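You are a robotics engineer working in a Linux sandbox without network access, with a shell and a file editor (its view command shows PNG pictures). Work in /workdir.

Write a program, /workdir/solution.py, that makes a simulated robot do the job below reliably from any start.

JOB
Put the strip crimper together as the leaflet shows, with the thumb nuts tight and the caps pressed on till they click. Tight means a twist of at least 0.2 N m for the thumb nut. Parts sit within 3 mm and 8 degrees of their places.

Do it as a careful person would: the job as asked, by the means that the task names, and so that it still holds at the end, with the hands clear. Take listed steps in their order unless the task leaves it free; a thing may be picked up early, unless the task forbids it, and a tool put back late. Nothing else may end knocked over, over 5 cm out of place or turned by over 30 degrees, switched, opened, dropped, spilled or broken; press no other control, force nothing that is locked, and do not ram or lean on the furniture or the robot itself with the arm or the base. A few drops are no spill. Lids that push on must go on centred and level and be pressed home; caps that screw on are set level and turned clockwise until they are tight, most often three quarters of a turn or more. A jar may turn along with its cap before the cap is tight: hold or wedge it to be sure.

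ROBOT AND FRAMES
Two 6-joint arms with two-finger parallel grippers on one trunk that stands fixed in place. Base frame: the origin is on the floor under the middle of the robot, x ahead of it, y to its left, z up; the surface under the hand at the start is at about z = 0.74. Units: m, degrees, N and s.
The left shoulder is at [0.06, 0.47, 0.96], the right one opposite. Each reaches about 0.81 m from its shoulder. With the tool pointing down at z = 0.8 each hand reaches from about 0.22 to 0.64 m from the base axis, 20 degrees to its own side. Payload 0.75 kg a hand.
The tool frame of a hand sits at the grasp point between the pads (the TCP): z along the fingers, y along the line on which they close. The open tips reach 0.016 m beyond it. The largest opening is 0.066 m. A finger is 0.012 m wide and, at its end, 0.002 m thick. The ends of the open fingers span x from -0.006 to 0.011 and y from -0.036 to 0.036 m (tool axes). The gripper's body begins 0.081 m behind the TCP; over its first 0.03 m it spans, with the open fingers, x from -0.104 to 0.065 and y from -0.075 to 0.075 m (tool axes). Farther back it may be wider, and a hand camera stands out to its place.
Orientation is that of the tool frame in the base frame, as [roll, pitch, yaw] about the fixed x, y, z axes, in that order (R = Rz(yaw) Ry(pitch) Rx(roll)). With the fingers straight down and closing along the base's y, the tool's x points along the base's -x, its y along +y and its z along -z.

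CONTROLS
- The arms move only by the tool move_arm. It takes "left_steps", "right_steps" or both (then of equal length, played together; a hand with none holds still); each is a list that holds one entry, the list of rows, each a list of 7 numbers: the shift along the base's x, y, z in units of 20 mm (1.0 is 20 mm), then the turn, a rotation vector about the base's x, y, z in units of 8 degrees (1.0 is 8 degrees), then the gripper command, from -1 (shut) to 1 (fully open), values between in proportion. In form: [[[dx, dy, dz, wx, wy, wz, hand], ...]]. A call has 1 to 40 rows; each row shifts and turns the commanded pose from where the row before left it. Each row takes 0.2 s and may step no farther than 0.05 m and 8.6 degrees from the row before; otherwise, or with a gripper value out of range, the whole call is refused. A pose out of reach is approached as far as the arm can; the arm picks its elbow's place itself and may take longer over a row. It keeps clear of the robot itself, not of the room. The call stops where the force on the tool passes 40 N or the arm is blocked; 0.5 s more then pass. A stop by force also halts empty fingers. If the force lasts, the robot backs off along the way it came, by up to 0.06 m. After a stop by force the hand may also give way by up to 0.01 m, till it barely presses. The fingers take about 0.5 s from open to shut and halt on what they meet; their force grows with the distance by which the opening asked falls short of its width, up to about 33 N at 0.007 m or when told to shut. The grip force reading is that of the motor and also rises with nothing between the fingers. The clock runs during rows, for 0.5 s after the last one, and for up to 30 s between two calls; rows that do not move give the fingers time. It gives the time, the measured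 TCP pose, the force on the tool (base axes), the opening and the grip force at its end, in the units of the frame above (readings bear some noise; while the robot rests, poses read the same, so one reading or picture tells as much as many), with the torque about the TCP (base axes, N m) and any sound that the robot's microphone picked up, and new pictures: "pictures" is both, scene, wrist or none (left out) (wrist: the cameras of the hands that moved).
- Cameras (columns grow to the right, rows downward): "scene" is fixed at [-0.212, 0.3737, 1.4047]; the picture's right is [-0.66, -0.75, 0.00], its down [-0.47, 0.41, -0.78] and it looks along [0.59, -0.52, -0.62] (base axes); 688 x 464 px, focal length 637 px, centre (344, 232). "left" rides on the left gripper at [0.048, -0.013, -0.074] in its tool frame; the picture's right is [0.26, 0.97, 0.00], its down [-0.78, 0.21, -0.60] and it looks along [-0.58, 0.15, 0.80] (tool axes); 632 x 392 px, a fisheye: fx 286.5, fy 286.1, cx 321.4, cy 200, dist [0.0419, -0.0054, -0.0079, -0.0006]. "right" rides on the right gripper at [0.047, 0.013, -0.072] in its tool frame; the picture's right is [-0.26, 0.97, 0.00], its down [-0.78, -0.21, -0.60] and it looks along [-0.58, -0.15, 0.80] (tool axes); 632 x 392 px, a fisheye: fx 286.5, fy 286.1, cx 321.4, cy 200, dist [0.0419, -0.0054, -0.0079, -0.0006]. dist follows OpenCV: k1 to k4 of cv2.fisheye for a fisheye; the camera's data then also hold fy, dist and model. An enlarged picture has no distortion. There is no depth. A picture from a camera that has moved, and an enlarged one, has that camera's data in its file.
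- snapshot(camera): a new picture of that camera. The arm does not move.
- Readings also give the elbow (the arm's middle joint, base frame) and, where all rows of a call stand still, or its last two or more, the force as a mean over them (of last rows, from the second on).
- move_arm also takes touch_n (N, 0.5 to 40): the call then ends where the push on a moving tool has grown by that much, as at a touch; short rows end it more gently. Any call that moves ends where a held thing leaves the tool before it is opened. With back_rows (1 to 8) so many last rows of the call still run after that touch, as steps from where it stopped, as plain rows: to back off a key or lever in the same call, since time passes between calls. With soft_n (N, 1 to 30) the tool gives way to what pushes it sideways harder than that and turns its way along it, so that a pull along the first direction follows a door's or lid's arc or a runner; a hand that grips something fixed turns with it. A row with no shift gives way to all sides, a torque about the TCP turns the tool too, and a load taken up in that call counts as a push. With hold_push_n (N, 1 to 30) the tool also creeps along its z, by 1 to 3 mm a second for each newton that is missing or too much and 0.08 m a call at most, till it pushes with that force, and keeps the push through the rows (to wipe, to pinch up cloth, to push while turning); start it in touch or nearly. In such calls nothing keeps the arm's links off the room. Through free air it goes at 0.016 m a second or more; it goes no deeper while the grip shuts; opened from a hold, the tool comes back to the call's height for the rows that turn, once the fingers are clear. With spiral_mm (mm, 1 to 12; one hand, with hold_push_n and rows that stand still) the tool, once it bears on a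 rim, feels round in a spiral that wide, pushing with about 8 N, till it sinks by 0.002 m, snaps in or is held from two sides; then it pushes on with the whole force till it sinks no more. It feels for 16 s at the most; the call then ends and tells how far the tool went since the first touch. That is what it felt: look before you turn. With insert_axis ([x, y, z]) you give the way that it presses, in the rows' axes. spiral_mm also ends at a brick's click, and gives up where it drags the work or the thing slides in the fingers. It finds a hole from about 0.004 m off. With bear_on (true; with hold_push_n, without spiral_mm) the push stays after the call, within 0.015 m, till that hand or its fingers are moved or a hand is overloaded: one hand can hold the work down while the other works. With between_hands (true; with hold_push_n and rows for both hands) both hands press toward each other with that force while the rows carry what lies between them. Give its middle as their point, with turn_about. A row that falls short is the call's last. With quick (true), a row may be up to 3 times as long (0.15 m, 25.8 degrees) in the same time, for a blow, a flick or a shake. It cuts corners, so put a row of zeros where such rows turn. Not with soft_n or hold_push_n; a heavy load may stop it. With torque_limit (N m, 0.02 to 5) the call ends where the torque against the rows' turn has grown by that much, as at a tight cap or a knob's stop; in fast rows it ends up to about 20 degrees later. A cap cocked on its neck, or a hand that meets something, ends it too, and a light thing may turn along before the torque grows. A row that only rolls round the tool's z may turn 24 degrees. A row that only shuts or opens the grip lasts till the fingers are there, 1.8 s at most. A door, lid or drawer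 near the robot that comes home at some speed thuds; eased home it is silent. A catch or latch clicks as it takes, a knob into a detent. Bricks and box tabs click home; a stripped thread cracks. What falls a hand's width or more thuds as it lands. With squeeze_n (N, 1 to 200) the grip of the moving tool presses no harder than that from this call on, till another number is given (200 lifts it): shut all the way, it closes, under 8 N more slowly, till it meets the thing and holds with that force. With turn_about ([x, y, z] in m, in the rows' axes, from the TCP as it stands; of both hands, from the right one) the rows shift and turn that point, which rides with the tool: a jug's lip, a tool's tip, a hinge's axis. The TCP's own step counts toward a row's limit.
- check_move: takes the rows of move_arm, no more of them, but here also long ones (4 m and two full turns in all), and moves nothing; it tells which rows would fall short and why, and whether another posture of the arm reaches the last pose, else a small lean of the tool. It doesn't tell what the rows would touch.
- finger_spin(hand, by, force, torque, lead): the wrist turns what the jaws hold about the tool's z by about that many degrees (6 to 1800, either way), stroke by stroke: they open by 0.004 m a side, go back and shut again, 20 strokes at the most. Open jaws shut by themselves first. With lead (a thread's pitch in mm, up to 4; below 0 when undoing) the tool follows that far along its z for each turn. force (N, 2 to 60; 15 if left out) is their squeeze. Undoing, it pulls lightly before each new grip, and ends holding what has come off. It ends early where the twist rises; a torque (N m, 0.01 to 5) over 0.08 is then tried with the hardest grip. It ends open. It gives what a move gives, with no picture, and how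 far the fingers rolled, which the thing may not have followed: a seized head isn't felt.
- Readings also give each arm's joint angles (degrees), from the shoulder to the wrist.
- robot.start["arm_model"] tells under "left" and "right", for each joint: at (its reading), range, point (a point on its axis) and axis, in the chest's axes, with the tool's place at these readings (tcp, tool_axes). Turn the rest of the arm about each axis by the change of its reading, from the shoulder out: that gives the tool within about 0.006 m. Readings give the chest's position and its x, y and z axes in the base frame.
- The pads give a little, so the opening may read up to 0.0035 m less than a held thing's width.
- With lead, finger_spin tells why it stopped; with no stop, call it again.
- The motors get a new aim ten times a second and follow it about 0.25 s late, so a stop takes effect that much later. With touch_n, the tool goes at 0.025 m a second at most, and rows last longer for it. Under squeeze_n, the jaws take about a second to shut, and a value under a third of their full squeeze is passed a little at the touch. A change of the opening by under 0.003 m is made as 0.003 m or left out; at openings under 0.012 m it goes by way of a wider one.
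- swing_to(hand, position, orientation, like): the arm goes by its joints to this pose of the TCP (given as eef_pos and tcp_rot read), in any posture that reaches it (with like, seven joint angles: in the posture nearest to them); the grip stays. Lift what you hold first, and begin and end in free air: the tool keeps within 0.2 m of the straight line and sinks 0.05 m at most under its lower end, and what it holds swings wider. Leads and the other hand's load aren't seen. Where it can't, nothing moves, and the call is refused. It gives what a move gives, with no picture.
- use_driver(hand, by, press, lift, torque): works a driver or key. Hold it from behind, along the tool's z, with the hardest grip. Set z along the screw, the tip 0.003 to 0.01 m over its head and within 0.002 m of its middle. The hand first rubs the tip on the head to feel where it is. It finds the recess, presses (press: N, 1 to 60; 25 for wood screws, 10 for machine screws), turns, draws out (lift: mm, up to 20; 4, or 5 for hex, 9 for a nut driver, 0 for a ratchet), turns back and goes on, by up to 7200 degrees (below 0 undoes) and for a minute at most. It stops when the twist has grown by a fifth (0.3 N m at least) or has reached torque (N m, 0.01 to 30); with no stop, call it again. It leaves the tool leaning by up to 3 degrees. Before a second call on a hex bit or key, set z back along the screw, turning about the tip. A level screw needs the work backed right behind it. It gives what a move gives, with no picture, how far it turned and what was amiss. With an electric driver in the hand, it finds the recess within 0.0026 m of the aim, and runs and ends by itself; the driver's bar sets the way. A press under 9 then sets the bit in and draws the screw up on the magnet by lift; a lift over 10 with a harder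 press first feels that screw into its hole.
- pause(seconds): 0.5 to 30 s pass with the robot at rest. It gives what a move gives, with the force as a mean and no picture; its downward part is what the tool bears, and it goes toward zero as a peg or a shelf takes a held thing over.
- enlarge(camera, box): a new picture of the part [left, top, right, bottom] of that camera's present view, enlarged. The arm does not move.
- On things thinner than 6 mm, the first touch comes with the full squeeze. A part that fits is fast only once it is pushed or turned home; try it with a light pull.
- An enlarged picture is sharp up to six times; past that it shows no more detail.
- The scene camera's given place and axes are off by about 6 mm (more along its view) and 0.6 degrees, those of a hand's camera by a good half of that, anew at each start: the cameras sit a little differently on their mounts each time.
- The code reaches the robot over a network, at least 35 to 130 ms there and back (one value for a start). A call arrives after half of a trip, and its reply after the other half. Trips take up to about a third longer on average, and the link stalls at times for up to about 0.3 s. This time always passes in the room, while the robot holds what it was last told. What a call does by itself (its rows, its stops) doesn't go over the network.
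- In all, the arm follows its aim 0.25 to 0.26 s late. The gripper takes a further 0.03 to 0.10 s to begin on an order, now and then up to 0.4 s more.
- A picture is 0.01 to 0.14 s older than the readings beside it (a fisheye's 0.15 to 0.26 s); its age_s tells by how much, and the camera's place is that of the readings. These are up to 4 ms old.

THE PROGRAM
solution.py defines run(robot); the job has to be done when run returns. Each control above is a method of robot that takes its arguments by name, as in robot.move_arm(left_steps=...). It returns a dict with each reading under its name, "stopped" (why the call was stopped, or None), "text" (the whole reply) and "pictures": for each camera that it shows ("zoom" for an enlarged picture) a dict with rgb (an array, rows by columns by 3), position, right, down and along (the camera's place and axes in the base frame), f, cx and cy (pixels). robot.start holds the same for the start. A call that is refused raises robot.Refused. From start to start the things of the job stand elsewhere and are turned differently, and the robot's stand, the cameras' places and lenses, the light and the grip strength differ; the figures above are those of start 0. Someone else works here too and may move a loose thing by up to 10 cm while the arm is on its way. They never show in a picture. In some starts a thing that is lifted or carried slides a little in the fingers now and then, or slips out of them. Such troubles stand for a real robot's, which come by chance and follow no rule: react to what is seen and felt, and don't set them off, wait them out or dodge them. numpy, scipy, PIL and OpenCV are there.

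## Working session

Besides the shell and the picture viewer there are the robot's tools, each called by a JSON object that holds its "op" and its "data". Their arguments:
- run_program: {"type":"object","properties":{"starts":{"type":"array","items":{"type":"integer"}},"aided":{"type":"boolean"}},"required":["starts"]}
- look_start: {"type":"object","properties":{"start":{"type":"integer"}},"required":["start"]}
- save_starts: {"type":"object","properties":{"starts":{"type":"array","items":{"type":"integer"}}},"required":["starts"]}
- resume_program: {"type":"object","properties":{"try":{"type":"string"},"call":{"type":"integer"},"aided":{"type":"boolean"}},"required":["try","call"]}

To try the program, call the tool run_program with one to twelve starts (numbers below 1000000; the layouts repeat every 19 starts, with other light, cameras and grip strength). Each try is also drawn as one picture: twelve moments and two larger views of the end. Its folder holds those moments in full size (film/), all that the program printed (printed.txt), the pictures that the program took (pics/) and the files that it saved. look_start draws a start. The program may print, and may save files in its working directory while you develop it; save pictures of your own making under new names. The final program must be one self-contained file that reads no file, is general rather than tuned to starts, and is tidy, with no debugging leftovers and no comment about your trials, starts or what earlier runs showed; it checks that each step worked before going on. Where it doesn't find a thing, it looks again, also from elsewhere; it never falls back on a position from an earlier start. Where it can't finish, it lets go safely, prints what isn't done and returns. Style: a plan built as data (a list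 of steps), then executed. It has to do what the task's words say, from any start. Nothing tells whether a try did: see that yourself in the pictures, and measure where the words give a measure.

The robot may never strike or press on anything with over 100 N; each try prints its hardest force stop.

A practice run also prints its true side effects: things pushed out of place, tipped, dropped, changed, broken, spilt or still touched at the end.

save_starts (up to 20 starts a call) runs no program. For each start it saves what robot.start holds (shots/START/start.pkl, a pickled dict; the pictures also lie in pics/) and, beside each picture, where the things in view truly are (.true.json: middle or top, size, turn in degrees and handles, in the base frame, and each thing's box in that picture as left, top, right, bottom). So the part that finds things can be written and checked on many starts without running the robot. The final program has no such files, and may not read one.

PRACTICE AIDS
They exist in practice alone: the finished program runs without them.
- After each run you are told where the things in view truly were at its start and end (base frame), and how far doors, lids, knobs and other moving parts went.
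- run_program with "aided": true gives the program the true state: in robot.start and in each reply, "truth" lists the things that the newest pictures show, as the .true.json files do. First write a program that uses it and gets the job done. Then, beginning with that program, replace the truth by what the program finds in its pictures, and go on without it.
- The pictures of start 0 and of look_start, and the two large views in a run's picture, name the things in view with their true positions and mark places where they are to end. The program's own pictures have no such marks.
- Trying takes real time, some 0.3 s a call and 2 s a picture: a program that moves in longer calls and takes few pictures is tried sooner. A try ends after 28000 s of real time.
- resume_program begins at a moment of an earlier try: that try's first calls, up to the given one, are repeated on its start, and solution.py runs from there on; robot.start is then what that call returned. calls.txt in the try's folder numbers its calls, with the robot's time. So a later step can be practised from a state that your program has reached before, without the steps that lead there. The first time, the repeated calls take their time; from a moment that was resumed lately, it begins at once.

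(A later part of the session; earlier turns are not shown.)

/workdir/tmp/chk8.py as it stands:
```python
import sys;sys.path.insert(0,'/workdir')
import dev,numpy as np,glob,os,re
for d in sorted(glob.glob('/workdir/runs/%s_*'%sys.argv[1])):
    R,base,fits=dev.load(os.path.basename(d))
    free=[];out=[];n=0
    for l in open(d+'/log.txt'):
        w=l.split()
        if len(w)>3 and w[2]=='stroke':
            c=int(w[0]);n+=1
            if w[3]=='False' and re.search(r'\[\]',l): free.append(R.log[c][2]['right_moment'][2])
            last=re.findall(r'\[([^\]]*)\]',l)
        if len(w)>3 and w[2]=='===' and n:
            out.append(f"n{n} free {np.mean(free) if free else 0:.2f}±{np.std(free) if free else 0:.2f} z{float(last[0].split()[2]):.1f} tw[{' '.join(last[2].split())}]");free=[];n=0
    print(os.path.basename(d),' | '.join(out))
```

{"op": "run_program", "data": {"starts": [8,16,213,218,242,326,246,338,234,226,307,215]}}

```text
start 8: the program ran to its end; ended at 1338 s after 1092 calls; force stops 0; side effects: none; picture: runs/028_start8/film.png
truly, at the start (base frame, m): crimper base middle [0.378, -0.286, 0.784], turned 166.0 degrees; steel bush middle [0.494, -0.064, 0.761], turned -88.0 degrees; bronze collar middle [0.344, -0.07, 0.748], turned -88.0 degrees; spacer sleeve middle [0.301, -0.007, 0.761], turned -141.0 degrees; guide roller middle [0.384, 0.18, 0.755], turned 90.0 degrees; bronze collar middle [0.355, -0.445, 0.748], turned -90.0 degrees; spacer sleeve middle [0.355, -0.497, 0.761], turned -90.0 degrees; guide roller middle [0.419, -0.52, 0.759], turned 142.0 degrees; plain fluted roller middle [0.419, -0.057, 0.756], turned -88.0 degrees; driving roller middle [0.422, -0.455, 0.767], turned -90.0 degrees;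 bridge plate middle [0.51, -0.525, 0.756], turned -90.0 degrees; turning knob middle [0.411, -0.734, 0.75], turned 176.0 degrees; guide cap middle [0.328, 0.124, 0.75], turned 16.0 degrees; guide cap middle [0.421, -0.575, 0.75], turned -9.0 degrees; thumb nut middle [0.381, 0.07, 0.751], turned 162.0 degrees; thumb nut middle [0.384, 0.116, 0.751], turned -13.0 degrees
truly, at the end (base frame, m): crimper base middle [0.376, -0.288, 0.784], turned 165.0 degrees; bronze collar middle [0.35, -0.304, 0.76], turned -153.0 degrees; spacer sleeve middle [0.296, -0.289, 0.773], turned -167.0 degrees; guide roller middle [0.364, -0.246, 0.771], turned 58.0 degrees; bronze collar middle [0.392, -0.315, 0.76], turned -107.0 degrees; spacer sleeve middle [0.446, -0.33, 0.773], turned -85.0 degrees; guide roller middle [0.409, -0.258, 0.771], turned -164.0 degrees; plain fluted roller middle [0.392, -0.315, 0.777], turned -135.0 degrees; driving roller middle [0.35, -0.304, 0.788], turned -105.0 degrees; bridge plate middle [0.371, -0.309, 0.793], turned 165.0 degrees; turning knob middle [0.35, -0.303, 0.81], turned -165.0 degrees; guide cap middle [0.364, -0.245, 0.793], turned 3.0 degrees; guide cap middle [0.409, -0.258, 0.793], turned 48.0 degrees; thumb nut middle [0.392, -0.315, 0.804], turned 53.0 degrees; thumb nut middle [0.295, -0.289, 0.804], turned -122.0 degrees; thumb nut middle [0.446, -0.33, 0.804], turned 8.0 degrees
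The strip crimper is assembled.

start 16: the program ran to its end; ended at 1465 s after 1135 calls; force stops 0; side effects: none; picture: runs/028_start16/film.png
truly, at the start (base frame, m): crimper base middle [0.446, -0.309, 0.784], turned 103.0 degrees; steel bush middle [0.491, -0.122, 0.761], turned -90.0 degrees; bronze collar middle [0.341, -0.124, 0.748], turned -90.0 degrees; spacer sleeve middle [0.377, 0.03, 0.761], turned -41.0 degrees; guide roller middle [0.312, 0.0, 0.759], turned 102.0 degrees; bronze collar middle [0.355, -0.495, 0.748], turned -90.0 degrees; spacer sleeve middle [0.355, -0.547, 0.761], turned -90.0 degrees; guide roller middle [0.38, -0.622, 0.759], turned 86.0 degrees; plain fluted roller middle [0.415, -0.113, 0.756], turned -90.0 degrees; driving roller middle [0.422, -0.505, 0.767], turned -90.0 degrees; bridge plate middle [0.51, -0.575, 0.756], turned -90.0 degrees; turning knob middle [0.341, -0.741, 0.75], turned -173.0 degrees; guide cap middle [0.447, 0.151, 0.746], turned 126.0 degrees; guide cap middle [0.518, -0.736, 0.746], turned -168.0 degrees; thumb nut middle [0.39, -0.049, 0.751], turned -93.0 degrees; thumb nut middle [0.302, -0.043, 0.751], turned -13.0 degrees
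truly, at the end (base frame, m): crimper base middle [0.444, -0.31, 0.784], turned 103.0 degrees; bronze collar middle [0.418, -0.294, 0.76], turned -36.0 degrees; spacer sleeve middle [0.405, -0.239, 0.773], turned 0.0 degrees; guide roller middle [0.476, -0.278, 0.771], turned 56.0 degrees; spacer sleeve middle [0.44, -0.391, 0.773], turned -127.0 degrees; guide roller middle [0.486, -0.324, 0.771], turned 110.0 degrees; plain fluted roller middle [0.428, -0.337, 0.777], turned 173.0 degrees; driving roller middle [0.417, -0.294, 0.788], turned 23.0 degrees; bridge plate middle [0.423, -0.315, 0.793], turned 103.0 degrees; turning knob middle [0.417, -0.294, 0.81], turned 23.0 degrees; guide cap middle [0.475, -0.279, 0.793], turned 70.0 degrees; guide cap middle [0.486, -0.324, 0.793], turned -84.0 degrees; thumb nut middle [0.44, -0.391, 0.804], turned 114.0 degrees; thumb nut middle [0.427, -0.336, 0.804], turned 78.0 degrees; thumb nut middle [0.405, -0.239, 0.804], turned -179.0 degrees; axle cap middle [0.417, -0.294, 0.828], turned 32.0 degrees
The strip crimper is assembled.

start 213: the program ran to its end; ended at 1571 s after 1247 calls; force stops 0; side effects: none; picture: runs/028_start213/film.png
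truly, at the start (base frame, m): crimper base middle [0.343, -0.149, 0.784], turned -97.0 degrees; steel bush middle [0.455, 0.035, 0.761], turned -90.0 degrees; bronze collar middle [0.305, 0.035, 0.748], turned -90.0 degrees; spacer sleeve middle [0.315, 0.158, 0.761], turned 118.0 degrees; guide roller middle [0.318, 0.297, 0.755], turned 144.0 degrees; bronze collar middle [0.305, -0.345, 0.748], turned -90.0 degrees; spacer sleeve middle [0.305, -0.397, 0.761], turned -90.0 degrees; guide roller middle [0.316, -0.503, 0.759], turned 93.0 degrees; plain fluted roller middle [0.38, 0.045, 0.756], turned -90.0 degrees; driving roller middle [0.372, -0.355, 0.767], turned -90.0 degrees; bridge plate middle [0.46, -0.425, 0.756], turned -90.0 degrees; turning knob middle [0.438, -0.586, 0.75], turned 46.0 degrees; guide cap middle [0.397, 0.162, 0.75], turned 150.0 degrees; guide cap middle [0.329, -0.639, 0.746], turned -26.0 degrees; thumb nut middle [0.373, 0.307, 0.747], turned 147.0 degrees; thumb nut middle [0.37, 0.215, 0.751], turned -32.0 degrees
truly, at the end (base frame, m): crimper base middle [0.342, -0.15, 0.784], turned -97.0 degrees; bronze collar middle [0.361, -0.174, 0.76], turned -78.0 degrees; spacer sleeve middle [0.354, -0.23, 0.773], turned 80.0 degrees; guide roller middle [0.302, -0.169, 0.771], turned 172.0 degrees; bronze collar middle [0.366, -0.131, 0.76], turned -40.0 degrees; spacer sleeve middle [0.374, -0.075, 0.773], turned -48.0 degrees; guide roller middle [0.308, -0.121, 0.771], turned -155.0 degrees; plain fluted roller middle [0.367, -0.131, 0.777], turned 113.0 degrees; driving roller middle [0.361, -0.174, 0.788], turned -38.0 degrees; bridge plate middle [0.365, -0.152, 0.793], turned -97.0 degrees; turning knob middle [0.362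, -0.174, 0.81], turned -158.0 degrees; guide cap middle [0.302, -0.168, 0.793], turned -175.0 degrees; guide cap middle [0.308, -0.122, 0.793], turned 119.0 degrees; thumb nut middle [0.354, -0.23, 0.804], turned 86.0 degrees; thumb nut middle [0.367, -0.131, 0.804], turned -64.0 degrees; thumb nut middle [0.374, -0.075, 0.804], turned -158.0 degrees
The strip crimper is assembled.

start 218: the program ran to its end; ended at 1563 s after 870 calls; force stops 0; side effects: none; picture: runs/028_start218/film.png
truly, at the start (base frame, m): crimper base middle [0.439, -0.228, 0.784], turned -163.0 degrees; steel bush middle [0.494, -0.006, 0.761], turned -86.0 degrees; bronze collar middle [0.344, -0.017, 0.748], turned -86.0 degrees; spacer sleeve middle [0.377, 0.067, 0.761], turned 178.0 degrees; guide roller middle [0.364, 0.139, 0.759], turned 48.0 degrees; bronze collar middle [0.342, -0.383, 0.748], turned -92.0 degrees; spacer sleeve middle [0.34, -0.435, 0.761], turned -92.0 degrees; guide roller middle [0.461, -0.632, 0.755], turned -111.0 degrees; plain fluted roller middle [0.418, -0.002, 0.756], turned -86.0 degrees; driving roller middle [0.408, -0.396, 0.767], turned -92.0 degrees; bridge plate middle [0.493, -0.469, 0.756], turned -92.0 degrees; turning knob middle [0.34, -0.621, 0.75], turned -22.0 degrees; guide cap middle [0.314, 0.177, 0.75], turned -143.0 degrees; guide cap middle [0.352, -0.545, 0.75], turned -92.0 degrees; thumb nut middle [0.309, 0.107, 0.751], turned -137.0 degrees; thumb nut middle [0.429, 0.053, 0.751], turned 27.0 degrees
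truly, at the end (base frame, m): crimper base middle [0.439, -0.228, 0.784], turned -163.0 degrees; steel bush middle [0.467, -0.242, 0.773], turned -97.0 degrees; bronze collar middle [0.466, -0.242, 0.76], turned -130.0 degrees; spacer sleeve middle [0.371, -0.272, 0.773], turned 115.0 degrees; guide roller middle [0.364, 0.139, 0.759], turned 48.0 degrees; bronze collar middle [0.454, -0.22, 0.76], turned 65.0 degrees; spacer sleeve middle [0.52, -0.225, 0.773], turned -77.0 degrees; guide roller middle [0.461, -0.632, 0.755], turned -111.0 degrees; plain fluted roller middle [0.418, -0.002, 0.756], turned -86.0 degrees; driving roller middle [0.379, -0.448, 0.767], turned -93.0 degrees; bridge plate middle [0.493, -0.469, 0.756], turned -92.0 degrees; turning knob middle [0.34, -0.621, 0.75], turned -22.0 degrees; guide cap middle [0.314, 0.177, 0.75], turned -143.0 degrees; guide cap middle [0.352, -0.545, 0.75], turned -92.0 degrees; thumb nut middle [0.309, 0.106, 0.751], turned -137.0 degrees; thumb nut middle [0.429, 0.053, 0.751], turned 27.0 degrees
Stopped: no bronze collar is to be seen. Not done: bronze collar, plain roller, driving roller, guide roller, guide roller, green cap, green cap, bridge plate, thumb nut, thumb nut, thumb nut, knob, red cap.

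start 242: the program ran to its end; ended at 1506 s after 1233 calls; force stops 0; side effects: none; picture: runs/028_start242/film.png
truly, at the start (base frame, m): crimper base middle [0.375, -0.159, 0.784], turned 21.0 degrees; steel bush middle [0.455, 0.035, 0.761], turned -90.0 degrees; bronze collar middle [0.305, 0.035, 0.748], turned -90.0 degrees; spacer sleeve middle [0.274, 0.173, 0.761], turned 116.0 degrees; guide roller middle [0.358, 0.172, 0.759], turned -57.0 degrees; bronze collar middle [0.292, -0.338, 0.748], turned -88.0 degrees; spacer sleeve middle [0.294, -0.39, 0.761], turned -88.0 degrees; guide roller middle [0.394, -0.446, 0.759], turned 65.0 degrees; plain fluted roller middle [0.38, 0.045, 0.756], turned -90.0 degrees; driving roller middle [0.359, -0.346, 0.767], turned -88.0 degrees; bridge plate middle [0.45, -0.412, 0.756], turned -88.0 degrees; turning knob middle [0.318, -0.63, 0.75], turned 69.0 degrees; guide cap middle [0.396, 0.099, 0.75], turned -119.0 degrees; guide cap middle [0.33, -0.508, 0.75], turned -43.0 degrees; thumb nut middle [0.354, 0.12, 0.751], turned 180.0 degrees; thumb nut middle [0.391, 0.277, 0.747], turned -92.0 degrees
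truly, at the end (base frame, m): crimper base middle [0.375, -0.159, 0.784], turned 21.0 degrees; steel bush middle [0.347, -0.146, 0.773], turned -103.0 degrees; bronze collar middle [0.387, -0.13, 0.76], turned -127.0 degrees; spacer sleeve middle [0.439, -0.11, 0.773], turned 98.0 degrees; guide roller middle [0.41, -0.186, 0.771], turned -155.0 degrees; spacer sleeve middle [0.294, -0.166, 0.773], turned -34.0 degrees; guide roller middle [0.367, -0.202, 0.771], turned 86.0 degrees; plain fluted roller middle [0.347, -0.146, 0.777], turned -88.0 degrees; driving roller middle [0.387, -0.13, 0.788], turned -60.0 degrees; bridge plate middle [0.366, -0.138, 0.793], turned 21.0 degrees; turning knob middle [0.387, -0.13, 0.81], turned 121.0 degrees; guide cap middle [0.411, -0.185, 0.793], turned 136.0 degrees; guide cap middle [0.367, -0.203, 0.793], turned -20.0 degrees; thumb nut middle [0.346, -0.146, 0.804], turned 112.0 degrees; thumb nut middle [0.439, -0.11, 0.804], turned 172.0 degrees; thumb nut middle [0.294, -0.167, 0.804], turned 139.0 degrees
The strip crimper is assembled.

start 326: the program ran to its end; ended at 1532 s after 1192 calls; force stops 0; side effects: none; picture: runs/028_start326/film.png
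truly, at the start (base frame, m): crimper base middle [0.435, -0.255, 0.784], turned -56.0 degrees; steel bush middle [0.555, -0.065, 0.761], turned -90.0 degrees; bronze collar middle [0.405, -0.065, 0.748], turned -90.0 degrees; spacer sleeve middle [0.31, 0.035, 0.757], turned 145.0 degrees; guide roller middle [0.308, 0.079, 0.755], turned -166.0 degrees; bronze collar middle [0.405, -0.445, 0.748], turned -90.0 degrees; spacer sleeve middle [0.405, -0.497, 0.761], turned -90.0 degrees; guide roller middle [0.366, -0.596, 0.759], turned -15.0 degrees; plain fluted roller middle [0.48, -0.055, 0.756], turned -90.0 degrees; driving roller middle [0.472, -0.455, 0.767], turned -90.0 degrees; bridge plate middle [0.56, -0.525, 0.756], turned -90.0 degrees; turning knob middle [0.472, -0.535, 0.754], turned -90.0 degrees; guide cap middle [0.321, 0.18, 0.746], turned 46.0 degrees; guide cap middle [0.381, -0.541, 0.75], turned -36.0 degrees; thumb nut middle [0.419, 0.106, 0.751], turned 176.0 degrees; thumb nut middle [0.419, 0.045, 0.751], turned -7.0 degrees
truly, at the end (base frame, m): crimper base middle [0.434, -0.256, 0.784], turned -55.0 degrees; bronze collar middle [0.465, -0.261, 0.76], turned -166.0 degrees; spacer sleeve middle [0.496, -0.307, 0.773], turned 69.0 degrees; guide roller middle [0.416, -0.296, 0.771], turned 118.0 degrees; spacer sleeve middle [0.408, -0.179, 0.773], turned -6.0 degrees; guide roller middle [0.389, -0.258, 0.771], turned -30.0 degrees; plain fluted roller middle [0.44, -0.225, 0.777], turned -46.0 degrees; driving roller middle [0.464, -0.261, 0.788], turned -136.0 degrees; bridge plate middle [0.451, -0.244, 0.793], turned -56.0 degrees; turning knob middle [0.464, -0.261, 0.81], turned -16.0 degrees; guide cap middle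 [0.416, -0.297, 0.793], turned -77.0 degrees; guide cap middle [0.389, -0.258, 0.793], turned -59.0 degrees; thumb nut middle [0.408, -0.179, 0.804], turned -156.0 degrees; thumb nut middle [0.44, -0.225, 0.804], turned 44.0 degrees; thumb nut middle [0.496, -0.308, 0.804], turned -79.0 degrees; axle cap middle [0.464, -0.261, 0.828], turned -50.0 degrees
The strip crimper is assembled.

start 246: the program ran to its end; ended at 1527 s after 1282 calls; force stops 0; side effects: none; picture: runs/028_start246/film.png
truly, at the start (base frame, m): crimper base middle [0.462, -0.208, 0.784], turned 158.0 degrees; steel bush middle [0.505, -0.015, 0.761], turned -90.0 degrees; bronze collar middle [0.355, -0.015, 0.748], turned -90.0 degrees; spacer sleeve middle [0.336, 0.248, 0.757], turned 78.0 degrees; guide roller middle [0.316, 0.14, 0.759], turned -145.0 degrees; bronze collar middle [0.355, -0.387, 0.748], turned -90.0 degrees; spacer sleeve middle [0.355, -0.439, 0.761], turned -90.0 degrees; guide roller middle [0.52, -0.624, 0.755], turned -13.0 degrees; plain fluted roller middle [0.43, -0.005, 0.756], turned -90.0 degrees; driving roller middle [0.422, -0.397, 0.767], turned -90.0 degrees; bridge plate middle [0.51, -0.468, 0.756], turned -90.0 degrees; turning knob middle [0.422, -0.477, 0.754], turned -90.0 degrees; guide cap middle [0.393, 0.126, 0.75], turned -157.0 degrees; guide cap middle [0.327, -0.484, 0.75], turned 12.0 degrees; thumb nut middle [0.455, 0.052, 0.751], turned -49.0 degrees; thumb nut middle [0.398, 0.064, 0.751], turned 88.0 degrees
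truly, at the end (base frame, m): crimper base middle [0.458, -0.213, 0.784], turned 155.0 degrees; bronze collar middle [0.429, -0.223, 0.76], turned -165.0 degrees; spacer sleeve middle [0.378, -0.199, 0.773], turned 22.0 degrees; guide roller middle [0.453, -0.168, 0.771], turned -180.0 degrees; bronze collar middle [0.468, -0.241, 0.76], turned -126.0 degrees; spacer sleeve middle [0.52, -0.266, 0.773], turned -96.0 degrees; guide roller middle [0.496, -0.188, 0.771], turned 32.0 degrees; plain fluted roller middle [0.469, -0.241, 0.777], turned -145.0 degrees; driving roller middle [0.429, -0.223, 0.788], turned -115.0 degrees; bridge plate middle [0.448, -0.233, 0.793], turned 155.0 degrees; turning knob middle [0.429, -0.223, 0.81], turned -115.0 degrees; guide cap middle [0.453, -0.168, 0.793], turned 177.0 degrees; thumb nut middle [0.519, -0.266, 0.804], turned 174.0 degrees; thumb nut middle [0.468, -0.242, 0.804], turned -35.0 degrees; thumb nut middle [0.378, -0.199, 0.804], turned -27.0 degrees; axle cap middle [0.429, -0.223, 0.828], turned -68.0 degrees
The strip crimper is assembled.

start 338: the program ran to its end; ended at 1541 s after 1183 calls; force stops 0; side effects: none; picture: runs/028_start338/film.png
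truly, at the start (base frame, m): crimper base middle [0.369, -0.215, 0.784], turned -5.0 degrees; steel bush middle [0.522, -0.029, 0.761], turned -87.0 degrees; bronze collar middle [0.372, -0.036, 0.748], turned -87.0 degrees; spacer sleeve middle [0.397, 0.14, 0.761], turned -91.0 degrees; guide roller middle [0.381, 0.036, 0.759], turned 34.0 degrees; bronze collar middle [0.34, -0.379, 0.748], turned -88.0 degrees; spacer sleeve middle [0.341, -0.431, 0.761], turned -88.0 degrees; guide roller middle [0.306, -0.465, 0.759], turned 128.0 degrees; plain fluted roller middle [0.446, -0.022, 0.756], turned -87.0 degrees; driving roller middle [0.407, -0.387, 0.767], turned -88.0 degrees; bridge plate middle [0.497, -0.455, 0.756], turned -88.0 degrees; turning knob middle [0.409, -0.467, 0.754], turned -88.0 degrees; guide cap middle [0.345, 0.203, 0.746], turned 66.0 degrees; guide cap middle [0.391, -0.546, 0.75], turned -64.0 degrees; thumb nut middle [0.345, 0.124, 0.751], turned -164.0 degrees; thumb nut middle [0.435, 0.154, 0.751], turned -10.0 degrees
truly, at the end (base frame, m): crimper base middle [0.369, -0.22, 0.784], turned -8.0 degrees; bronze collar middle [0.393, -0.201, 0.76], turned -150.0 degrees; spacer sleeve middle [0.449, -0.209, 0.773], turned -147.0 degrees; guide roller middle [0.388, -0.26, 0.771], turned -72.0 degrees; spacer sleeve middle [0.295, -0.188, 0.773], turned -14.0 degrees; guide roller middle [0.341, -0.254, 0.771], turned 122.0 degrees; plain fluted roller middle [0.351, -0.195, 0.777], turned -117.0 degrees; driving roller middle [0.393, -0.201, 0.788], turned -90.0 degrees; bridge plate middle [0.373, -0.198, 0.793], turned -8.0 degrees; turning knob middle [0.393, -0.201, 0.81], turned -88.0 degrees; guide cap middle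 [0.388, -0.261, 0.793], turned -30.0 degrees; guide cap middle [0.341, -0.254, 0.793], turned -61.0 degrees; thumb nut middle [0.35, -0.195, 0.804], turned 109.0 degrees; thumb nut middle [0.449, -0.208, 0.804], turned -17.0 degrees; thumb nut middle [0.295, -0.188, 0.804], turned -175.0 degrees; axle cap middle [0.394, -0.201, 0.828], turned 178.0 degrees
The strip crimper is assembled.

start 234: the program ran to its end; ended at 1688 s after 1371 calls; force stops 0; side effects: none; picture: runs/028_start234/film.png
truly, at the start (base frame, m): crimper base middle [0.375, -0.107, 0.784], turned -77.0 degrees; steel bush middle [0.505, 0.085, 0.761], turned -90.0 degrees; bronze collar middle [0.355, 0.085, 0.748], turned -90.0 degrees; spacer sleeve middle [0.36, 0.215, 0.761], turned -60.0 degrees; guide roller middle [0.32, 0.176, 0.759], turned 12.0 degrees; bronze collar middle [0.355, -0.295, 0.748], turned -90.0 degrees; spacer sleeve middle [0.355, -0.347, 0.761], turned -90.0 degrees; guide roller middle [0.342, -0.436, 0.759], turned -105.0 degrees; plain fluted roller middle [0.43, 0.095, 0.756], turned -90.0 degrees; driving roller middle [0.422, -0.305, 0.767], turned -90.0 degrees; bridge plate middle [0.51, -0.375, 0.756], turned -90.0 degrees; turning knob middle [0.442, -0.477, 0.754], turned 9.0 degrees; guide cap middle [0.394, 0.241, 0.75], turned -11.0 degrees; guide cap middle [0.417, -0.419, 0.75], turned -177.0 degrees; thumb nut middle [0.448, 0.245, 0.751], turned 139.0 degrees; thumb nut middle [0.37, 0.347, 0.747], turned -78.0 degrees
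truly, at the end (base frame, m): crimper base middle [0.372, -0.108, 0.784], turned -76.0 degrees; bronze collar middle [0.399, -0.124, 0.76], turned -67.0 degrees; spacer sleeve middle [0.412, -0.178, 0.773], turned -176.0 degrees; guide roller middle [0.341, -0.14, 0.771], turned 75.0 degrees; bronze collar middle [0.388, -0.081, 0.76], turned -47.0 degrees; spacer sleeve middle [0.375, -0.027, 0.773], turned -37.0 degrees; guide roller middle [0.33, -0.094, 0.771], turned 8.0 degrees; plain fluted roller middle [0.388, -0.082, 0.777], turned -126.0 degrees; driving roller middle [0.399, -0.124, 0.788], turned -37.0 degrees; bridge plate middle [0.393, -0.102, 0.793], turned -76.0 degrees; turning knob middle [0.399, -0.124, 0.81], turned 143.0 degrees; guide cap middle [0.341, -0.14, 0.793], turned 13.0 degrees; guide cap middle [0.33, -0.094, 0.793], turned -64.0 degrees; thumb nut middle [0.388, -0.082, 0.804], turned 116.0 degrees; thumb nut middle [0.412, -0.178, 0.804], turned -134.0 degrees; thumb nut middle [0.375, -0.027, 0.804], turned -151.0 degrees
The strip crimper is assembled.

start 226: the program ran to its end; ended at 1586 s after 1279 calls; force stops 0; side effects: none; picture: runs/028_start226/film.png
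truly, at the start (base frame, m): crimper base middle [0.393, -0.213, 0.784], turned 128.0 degrees; steel bush middle [0.518, -0.016, 0.761], turned -89.0 degrees; bronze collar middle [0.368, -0.018, 0.748], turned -89.0 degrees; spacer sleeve middle [0.339, 0.266, 0.757], turned -2.0 degrees; guide roller middle [0.346, 0.215, 0.755], turned 52.0 degrees; bronze collar middle [0.355, -0.395, 0.748], turned -90.0 degrees; spacer sleeve middle [0.355, -0.447, 0.761], turned -90.0 degrees; guide roller middle [0.311, -0.634, 0.755], turned -28.0 degrees; plain fluted roller middle [0.442, -0.007, 0.756], turned -89.0 degrees; driving roller middle [0.422, -0.405, 0.767], turned -90.0 degrees; bridge plate middle [0.51, -0.475, 0.756], turned -90.0 degrees; turning knob middle [0.343, -0.564, 0.754], turned 78.0 degrees; guide cap middle [0.422, 0.072, 0.75], turned 2.0 degrees; guide cap middle [0.412, -0.615, 0.746], turned -35.0 degrees; thumb nut middle [0.271, 0.235, 0.747], turned -4.0 degrees; thumb nut middle [0.333, 0.151, 0.751], turned -20.0 degrees
truly, at the end (base frame, m): crimper base middle [0.39, -0.216, 0.784], turned 128.0 degrees; steel bush middle [0.387, -0.246, 0.773], turned 177.0 degrees; bronze collar middle [0.36, -0.212, 0.76], turned -22.0 degrees; spacer sleeve middle [0.325, -0.168, 0.773], turned 36.0 degrees; guide roller middle [0.406, -0.174, 0.771], turned 10.0 degrees; spacer sleeve middle [0.421, -0.29, 0.773], turned -123.0 degrees; guide roller middle [0.434, -0.211, 0.771], turned 39.0 degrees; plain fluted roller middle [0.387, -0.246, 0.777], turned -162.0 degrees; driving roller middle [0.359, -0.212, 0.788], turned -132.0 degrees; bridge plate middle [0.373, -0.229, 0.793], turned 128.0 degrees; turning knob middle [0.36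, -0.212, 0.81], turned 168.0 degrees; guide cap middle [0.406, -0.174, 0.793], turned -19.0 degrees; guide cap middle [0.435, -0.211, 0.793], turned 72.0 degrees; thumb nut middle [0.325, -0.168, 0.804], turned 20.0 degrees; thumb nut middle [0.386, -0.246, 0.804], turned -175.0 degrees; thumb nut middle [0.421, -0.291, 0.804], turned 16.0 degrees
The strip crimper is assembled.

start 307: the program ran to its end; ended at 1482 s after 1145 calls; force stops 0; side effects: none; picture: runs/028_start307/film.png
truly, at the start (base frame, m): crimper base middle [0.435, -0.255, 0.784], turned -56.0 degrees; bronze collar middle [0.405, -0.065, 0.748], turned -90.0 degrees; spacer sleeve middle [0.31, 0.035, 0.757], turned 145.0 degrees; guide roller middle [0.308, 0.079, 0.755], turned -166.0 degrees; bronze collar middle [0.405, -0.445, 0.748], turned -90.0 degrees; spacer sleeve middle [0.405, -0.497, 0.761], turned -90.0 degrees; guide roller middle [0.366, -0.596, 0.759], turned -15.0 degrees; plain fluted roller middle [0.48, -0.055, 0.756], turned -90.0 degrees; driving roller middle [0.472, -0.455, 0.767], turned -90.0 degrees; bridge plate middle [0.56, -0.525, 0.756], turned -90.0 degrees; turning knob middle [0.472, -0.535, 0.754], turned -90.0 degrees; guide cap middle [0.321, 0.18, 0.746], turned 46.0 degrees; guide cap middle [0.381, -0.541, 0.75], turned -36.0 degrees; thumb nut middle [0.419, 0.106, 0.751], turned 176.0 degrees; thumb nut middle [0.419, 0.045, 0.751], turned -7.0 degrees; thumb nut middle [0.561, 0.165, 0.747], turned 69.0 degrees
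truly, at the end (base frame, m): crimper base middle [0.432, -0.256, 0.784], turned -55.0 degrees; bronze collar middle [0.463, -0.261, 0.76], turned 174.0 degrees; spacer sleeve middle [0.495, -0.307, 0.773], turned 79.0 degrees; guide roller middle [0.415, -0.297, 0.771], turned 118.0 degrees; bronze collar middle [0.438, -0.225, 0.76], turned 24.0 degrees; spacer sleeve middle [0.406, -0.18, 0.773], turned -5.0 degrees; guide roller middle [0.388, -0.259, 0.771], turned -30.0 degrees; plain fluted roller middle [0.438, -0.225, 0.777], turned -45.0 degrees; driving roller middle [0.463, -0.261, 0.788], turned -135.0 degrees; bridge plate middle [0.451, -0.243, 0.793], turned -55.0 degrees; turning knob middle [0.463, -0.261, 0.81], turned -15.0 degrees; guide cap middle [0.415, -0.297, 0.793], turned -78.0 degrees; guide cap middle [0.388, -0.259, 0.793], turned -61.0 degrees; thumb nut middle [0.405, -0.18, 0.804], turned -165.0 degrees; thumb nut middle [0.438, -0.225, 0.804], turned 10.0 degrees; thumb nut middle [0.495, -0.307, 0.804], turned -71.0 degrees
The strip crimper is assembled.

start 215: the program ran to its end; ended at 1712 s after 1286 calls; force stops 0; side effects: none; picture: runs/028_start215/film.png
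truly, at the start (base frame, m): crimper base middle [0.375, -0.107, 0.784], turned -77.0 degrees; steel bush middle [0.505, 0.085, 0.761], turned -90.0 degrees; bronze collar middle [0.355, 0.085, 0.748], turned -90.0 degrees; spacer sleeve middle [0.36, 0.215, 0.761], turned -60.0 degrees; guide roller middle [0.32, 0.176, 0.759], turned 12.0 degrees; bronze collar middle [0.355, -0.295, 0.748], turned -90.0 degrees; spacer sleeve middle [0.355, -0.347, 0.761], turned -90.0 degrees; guide roller middle [0.342, -0.436, 0.759], turned -105.0 degrees; plain fluted roller middle [0.43, 0.095, 0.756], turned -90.0 degrees; driving roller middle [0.422, -0.305, 0.767], turned -90.0 degrees; bridge plate middle [0.51, -0.375, 0.756], turned -90.0 degrees; turning knob middle [0.442, -0.477, 0.754], turned 9.0 degrees; guide cap middle [0.394, 0.241, 0.75], turned -11.0 degrees; guide cap middle [0.417, -0.419, 0.75], turned -177.0 degrees; thumb nut middle [0.448, 0.245, 0.751], turned 139.0 degrees; thumb nut middle [0.37, 0.347, 0.747], turned -78.0 degrees
truly, at the end (base frame, m): crimper base middle [0.373, -0.109, 0.784], turned -78.0 degrees; bronze collar middle [0.399, -0.126, 0.76], turned -70.0 degrees; spacer sleeve middle [0.41, -0.181, 0.773], turned 179.0 degrees; guide roller middle [0.341, -0.14, 0.771], turned 74.0 degrees; bronze collar middle [0.39, -0.083, 0.76], turned -19.0 degrees; spacer sleeve middle [0.379, -0.028, 0.773], turned -39.0 degrees; guide roller middle [0.331, -0.094, 0.771], turned 16.0 degrees; plain fluted roller middle [0.39, -0.083, 0.777], turned -128.0 degrees; driving roller middle [0.399, -0.126, 0.788], turned -39.0 degrees; bridge plate middle [0.394, -0.105, 0.793], turned -79.0 degrees; turning knob middle [0.399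, -0.126, 0.81], turned 141.0 degrees; guide cap middle [0.341, -0.14, 0.793], turned 11.0 degrees; guide cap middle [0.331, -0.094, 0.793], turned -77.0 degrees; thumb nut middle [0.39, -0.083, 0.804], turned 110.0 degrees; thumb nut middle [0.41, -0.181, 0.804], turned -138.0 degrees; thumb nut middle [0.379, -0.028, 0.804], turned -154.0 degrees
The strip crimper is assembled.
```

```bash
cd /workdir && for r in runs/028_*; do echo "== $r"; grep -E "TROUBLE|gone|held\?|Traceback" $r/log.txt | cut -c1-160 | head -10; done; python3 tmp/chk8.py 028 | cut -c1-220
```

```text
== runs/028_start16
== runs/028_start213
== runs/028_start215
219 319s  TROUBLE the bronze collar is not where it was
224 324s  gone bronze collar [0.361 0.083 0.748]
226 326s  gone bronze collar [0.361 0.083 0.748]
1209 1614s  TROUBLE the thumb nut is not in its place
== runs/028_start218
148 216s  held? 0.32
165 240s  TROUBLE something is in the way of the fingers at the steel bush
229 315s  TROUBLE the right arm was stopped: stopped in row 4 (right hand): the held thing left the tool; the commanded pose is now the measured one
265 355s  TROUBLE the bronze collar sticks on the middle stud
277 368s  gone bronze collar [ 0.464 -0.246  0.746]
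279 371s  gone bronze collar [ 0.464 -0.246  0.746]
350 517s  TROUBLE no bronze collar is to be seen
424 666s  TROUBLE no bronze collar is to be seen
498 816s  TROUBLE no bronze collar is to be seen
572 964s  TROUBLE no bronze collar is to be seen
== runs/028_start226
== runs/028_start234
1093 1322s  TROUBLE the thumb nut is not in its place
== runs/028_start242
517 636s  TROUBLE the green cap is not where it was
528 646s  gone green cap [0.295 0.026 0.748]
530 649s  gone green cap [0.295 0.026 0.748]
858 1048s  gone thumb nut [ 0.334 -0.048  0.746]
== runs/028_start246
971 1169s  TROUBLE the thumb nut is not in its place
== runs/028_start307
551 706s  TROUBLE the thumb nut is not where it was
562 718s  gone thumb nut [0.327 0.004 0.746]
564 720s  gone thumb nut [0.327 0.004 0.746]
== runs/028_start326
346 465s  TROUBLE the guide roller is not where it was
357 478s  gone guide roller [0.318 0.083 0.753]
359 480s  gone guide roller [0.318 0.083 0.753]
== runs/028_start338
223 307s  TROUBLE the right arm was stopped: stopped in row 4 (right hand): the held thing left the tool; the commanded pose is now the measured one
942 1246s  TROUBLE the right arm was stopped: stopped in row 6 (right hand): the held thing left the tool; the commanded pose is now the measured one
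1107 1449s  TROUBLE the thumb nut is not in its place
== runs/028_start8
028_start16 n10 free 0.03±0.05 z40.5 tw[0.32 0.36] | n10 free 0.03±0.03 z40.5 tw[0.3 0.37] | n12 free 0.00±0.04 z41.1 tw[0.28 0.25 0.25 0.29]
028_start213 n10 free -0.00±0.04 z40.7 tw[0.33 0.32] | n10 free 0.02±0.04 z40.8 tw[0.28 0.32] | n9 free 0.01±0.05 z41.2 tw[0.34]
028_start215 n11 free -0.01±0.03 z40.7 tw[0.28 0.29 0.29] | n11 free 0.03±0.04 z41.0 tw[0.28 0.29 0.29] | n9 free 0.00±0.04 z40.8 tw[0.34]
028_start218 
028_start226 n10 free 0.03±0.05 z40.7 tw[0.27 0.33] | n11 free -0.02±0.05 z40.7 tw[0.27 0.31 0.25] | n12 free 0.01±0.06 z41.3 tw[0.27 0.21 0.28 0.22]
028_start234 n11 free 0.06±0.04 z40.7 tw[0.29 0.31 0.28] | n13 free 0.04±0.03 z40.8 tw[0.24 0.25 0.25 0.26 0.3] | n10 free -0.00±0.04 z41.5 tw[0.32 0.27]
028_start242 n10 free 0.04±0.06 z40.6 tw[0.3 0.31] | n9 free 0.05±0.04 z40.8 tw[0.36] | n9 free 0.03±0.03 z41.0 tw[0.34]
028_start246 n10 free 0.05±0.03 z41.5 tw[0.27 0.32] | n10 free 0.06±0.03 z43.0 tw[0.31 0.36] | n11 free 0.02±0.05 z41.7 tw[0.29 0.28 0.32]
028_start307 n9 free 0.10±0.05 z40.9 tw[0.36] | n9 free 0.09±0.04 z40.6 tw[0.33] | n9 free 0.09±0.05 z40.3 tw[0.34]
028_start326 n10 free 0.03±0.07 z40.4 tw[0.31 0.33] | n10 free 0.06±0.03 z40.9 tw[0.29 0.32] | n11 free 0.06±0.06 z40.0 tw[0.25 0.29 0.3]
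028_start338 n9 free 0.02±0.05 z40.6 tw[0.34] | n10 free -0.02±0.03 z41.3 tw[0.33 0.31] | n9 free 0.03±0.03 z40.8 tw[0.34]
028_start8 n11 free 0.04±0.04 z40.4 tw[0.27 0.3 0.3] | n9 free 0.06±0.04 z41.1 tw[0.38] | n9 free -0.01±0.08 z41.5 tw[0.34]
```

```bash
cd /workdir && ls && wc -l src/*.py
```

```text
__pycache__
arm1.py
build.py
dev.py
devlib.py
ed.py
exp_a.py
exp_b.py
exp_collect.py
exp_keep.py
exp_resume.py
exp_screw.py
exp_torque.py
exp_torque2.py
exp_torque3.py
kin.py
lg.sh
lint.py
mont.py
pics
pics.py
plot.py
runs
shots
show.py
solution.py
src
start0
t.py
t1.py
t10.py
t11.py
t12.py
t13.py
t14.py
t15.py
t16.py
t17.py
t18.py
t19.py
t2.py
t20.py
t3.py
t4.py
t5.py
t6.py
t7.py
t8.py
t9.py
tmp
vis.py
   95 src/1_head.py
  163 src/2_vision.py
  185 src/3_shapes.py
  251 src/4_arm.py
   98 src/5_calib.py
  153 src/6_detect.py
  800 src/7_job.py
 1745 total
```

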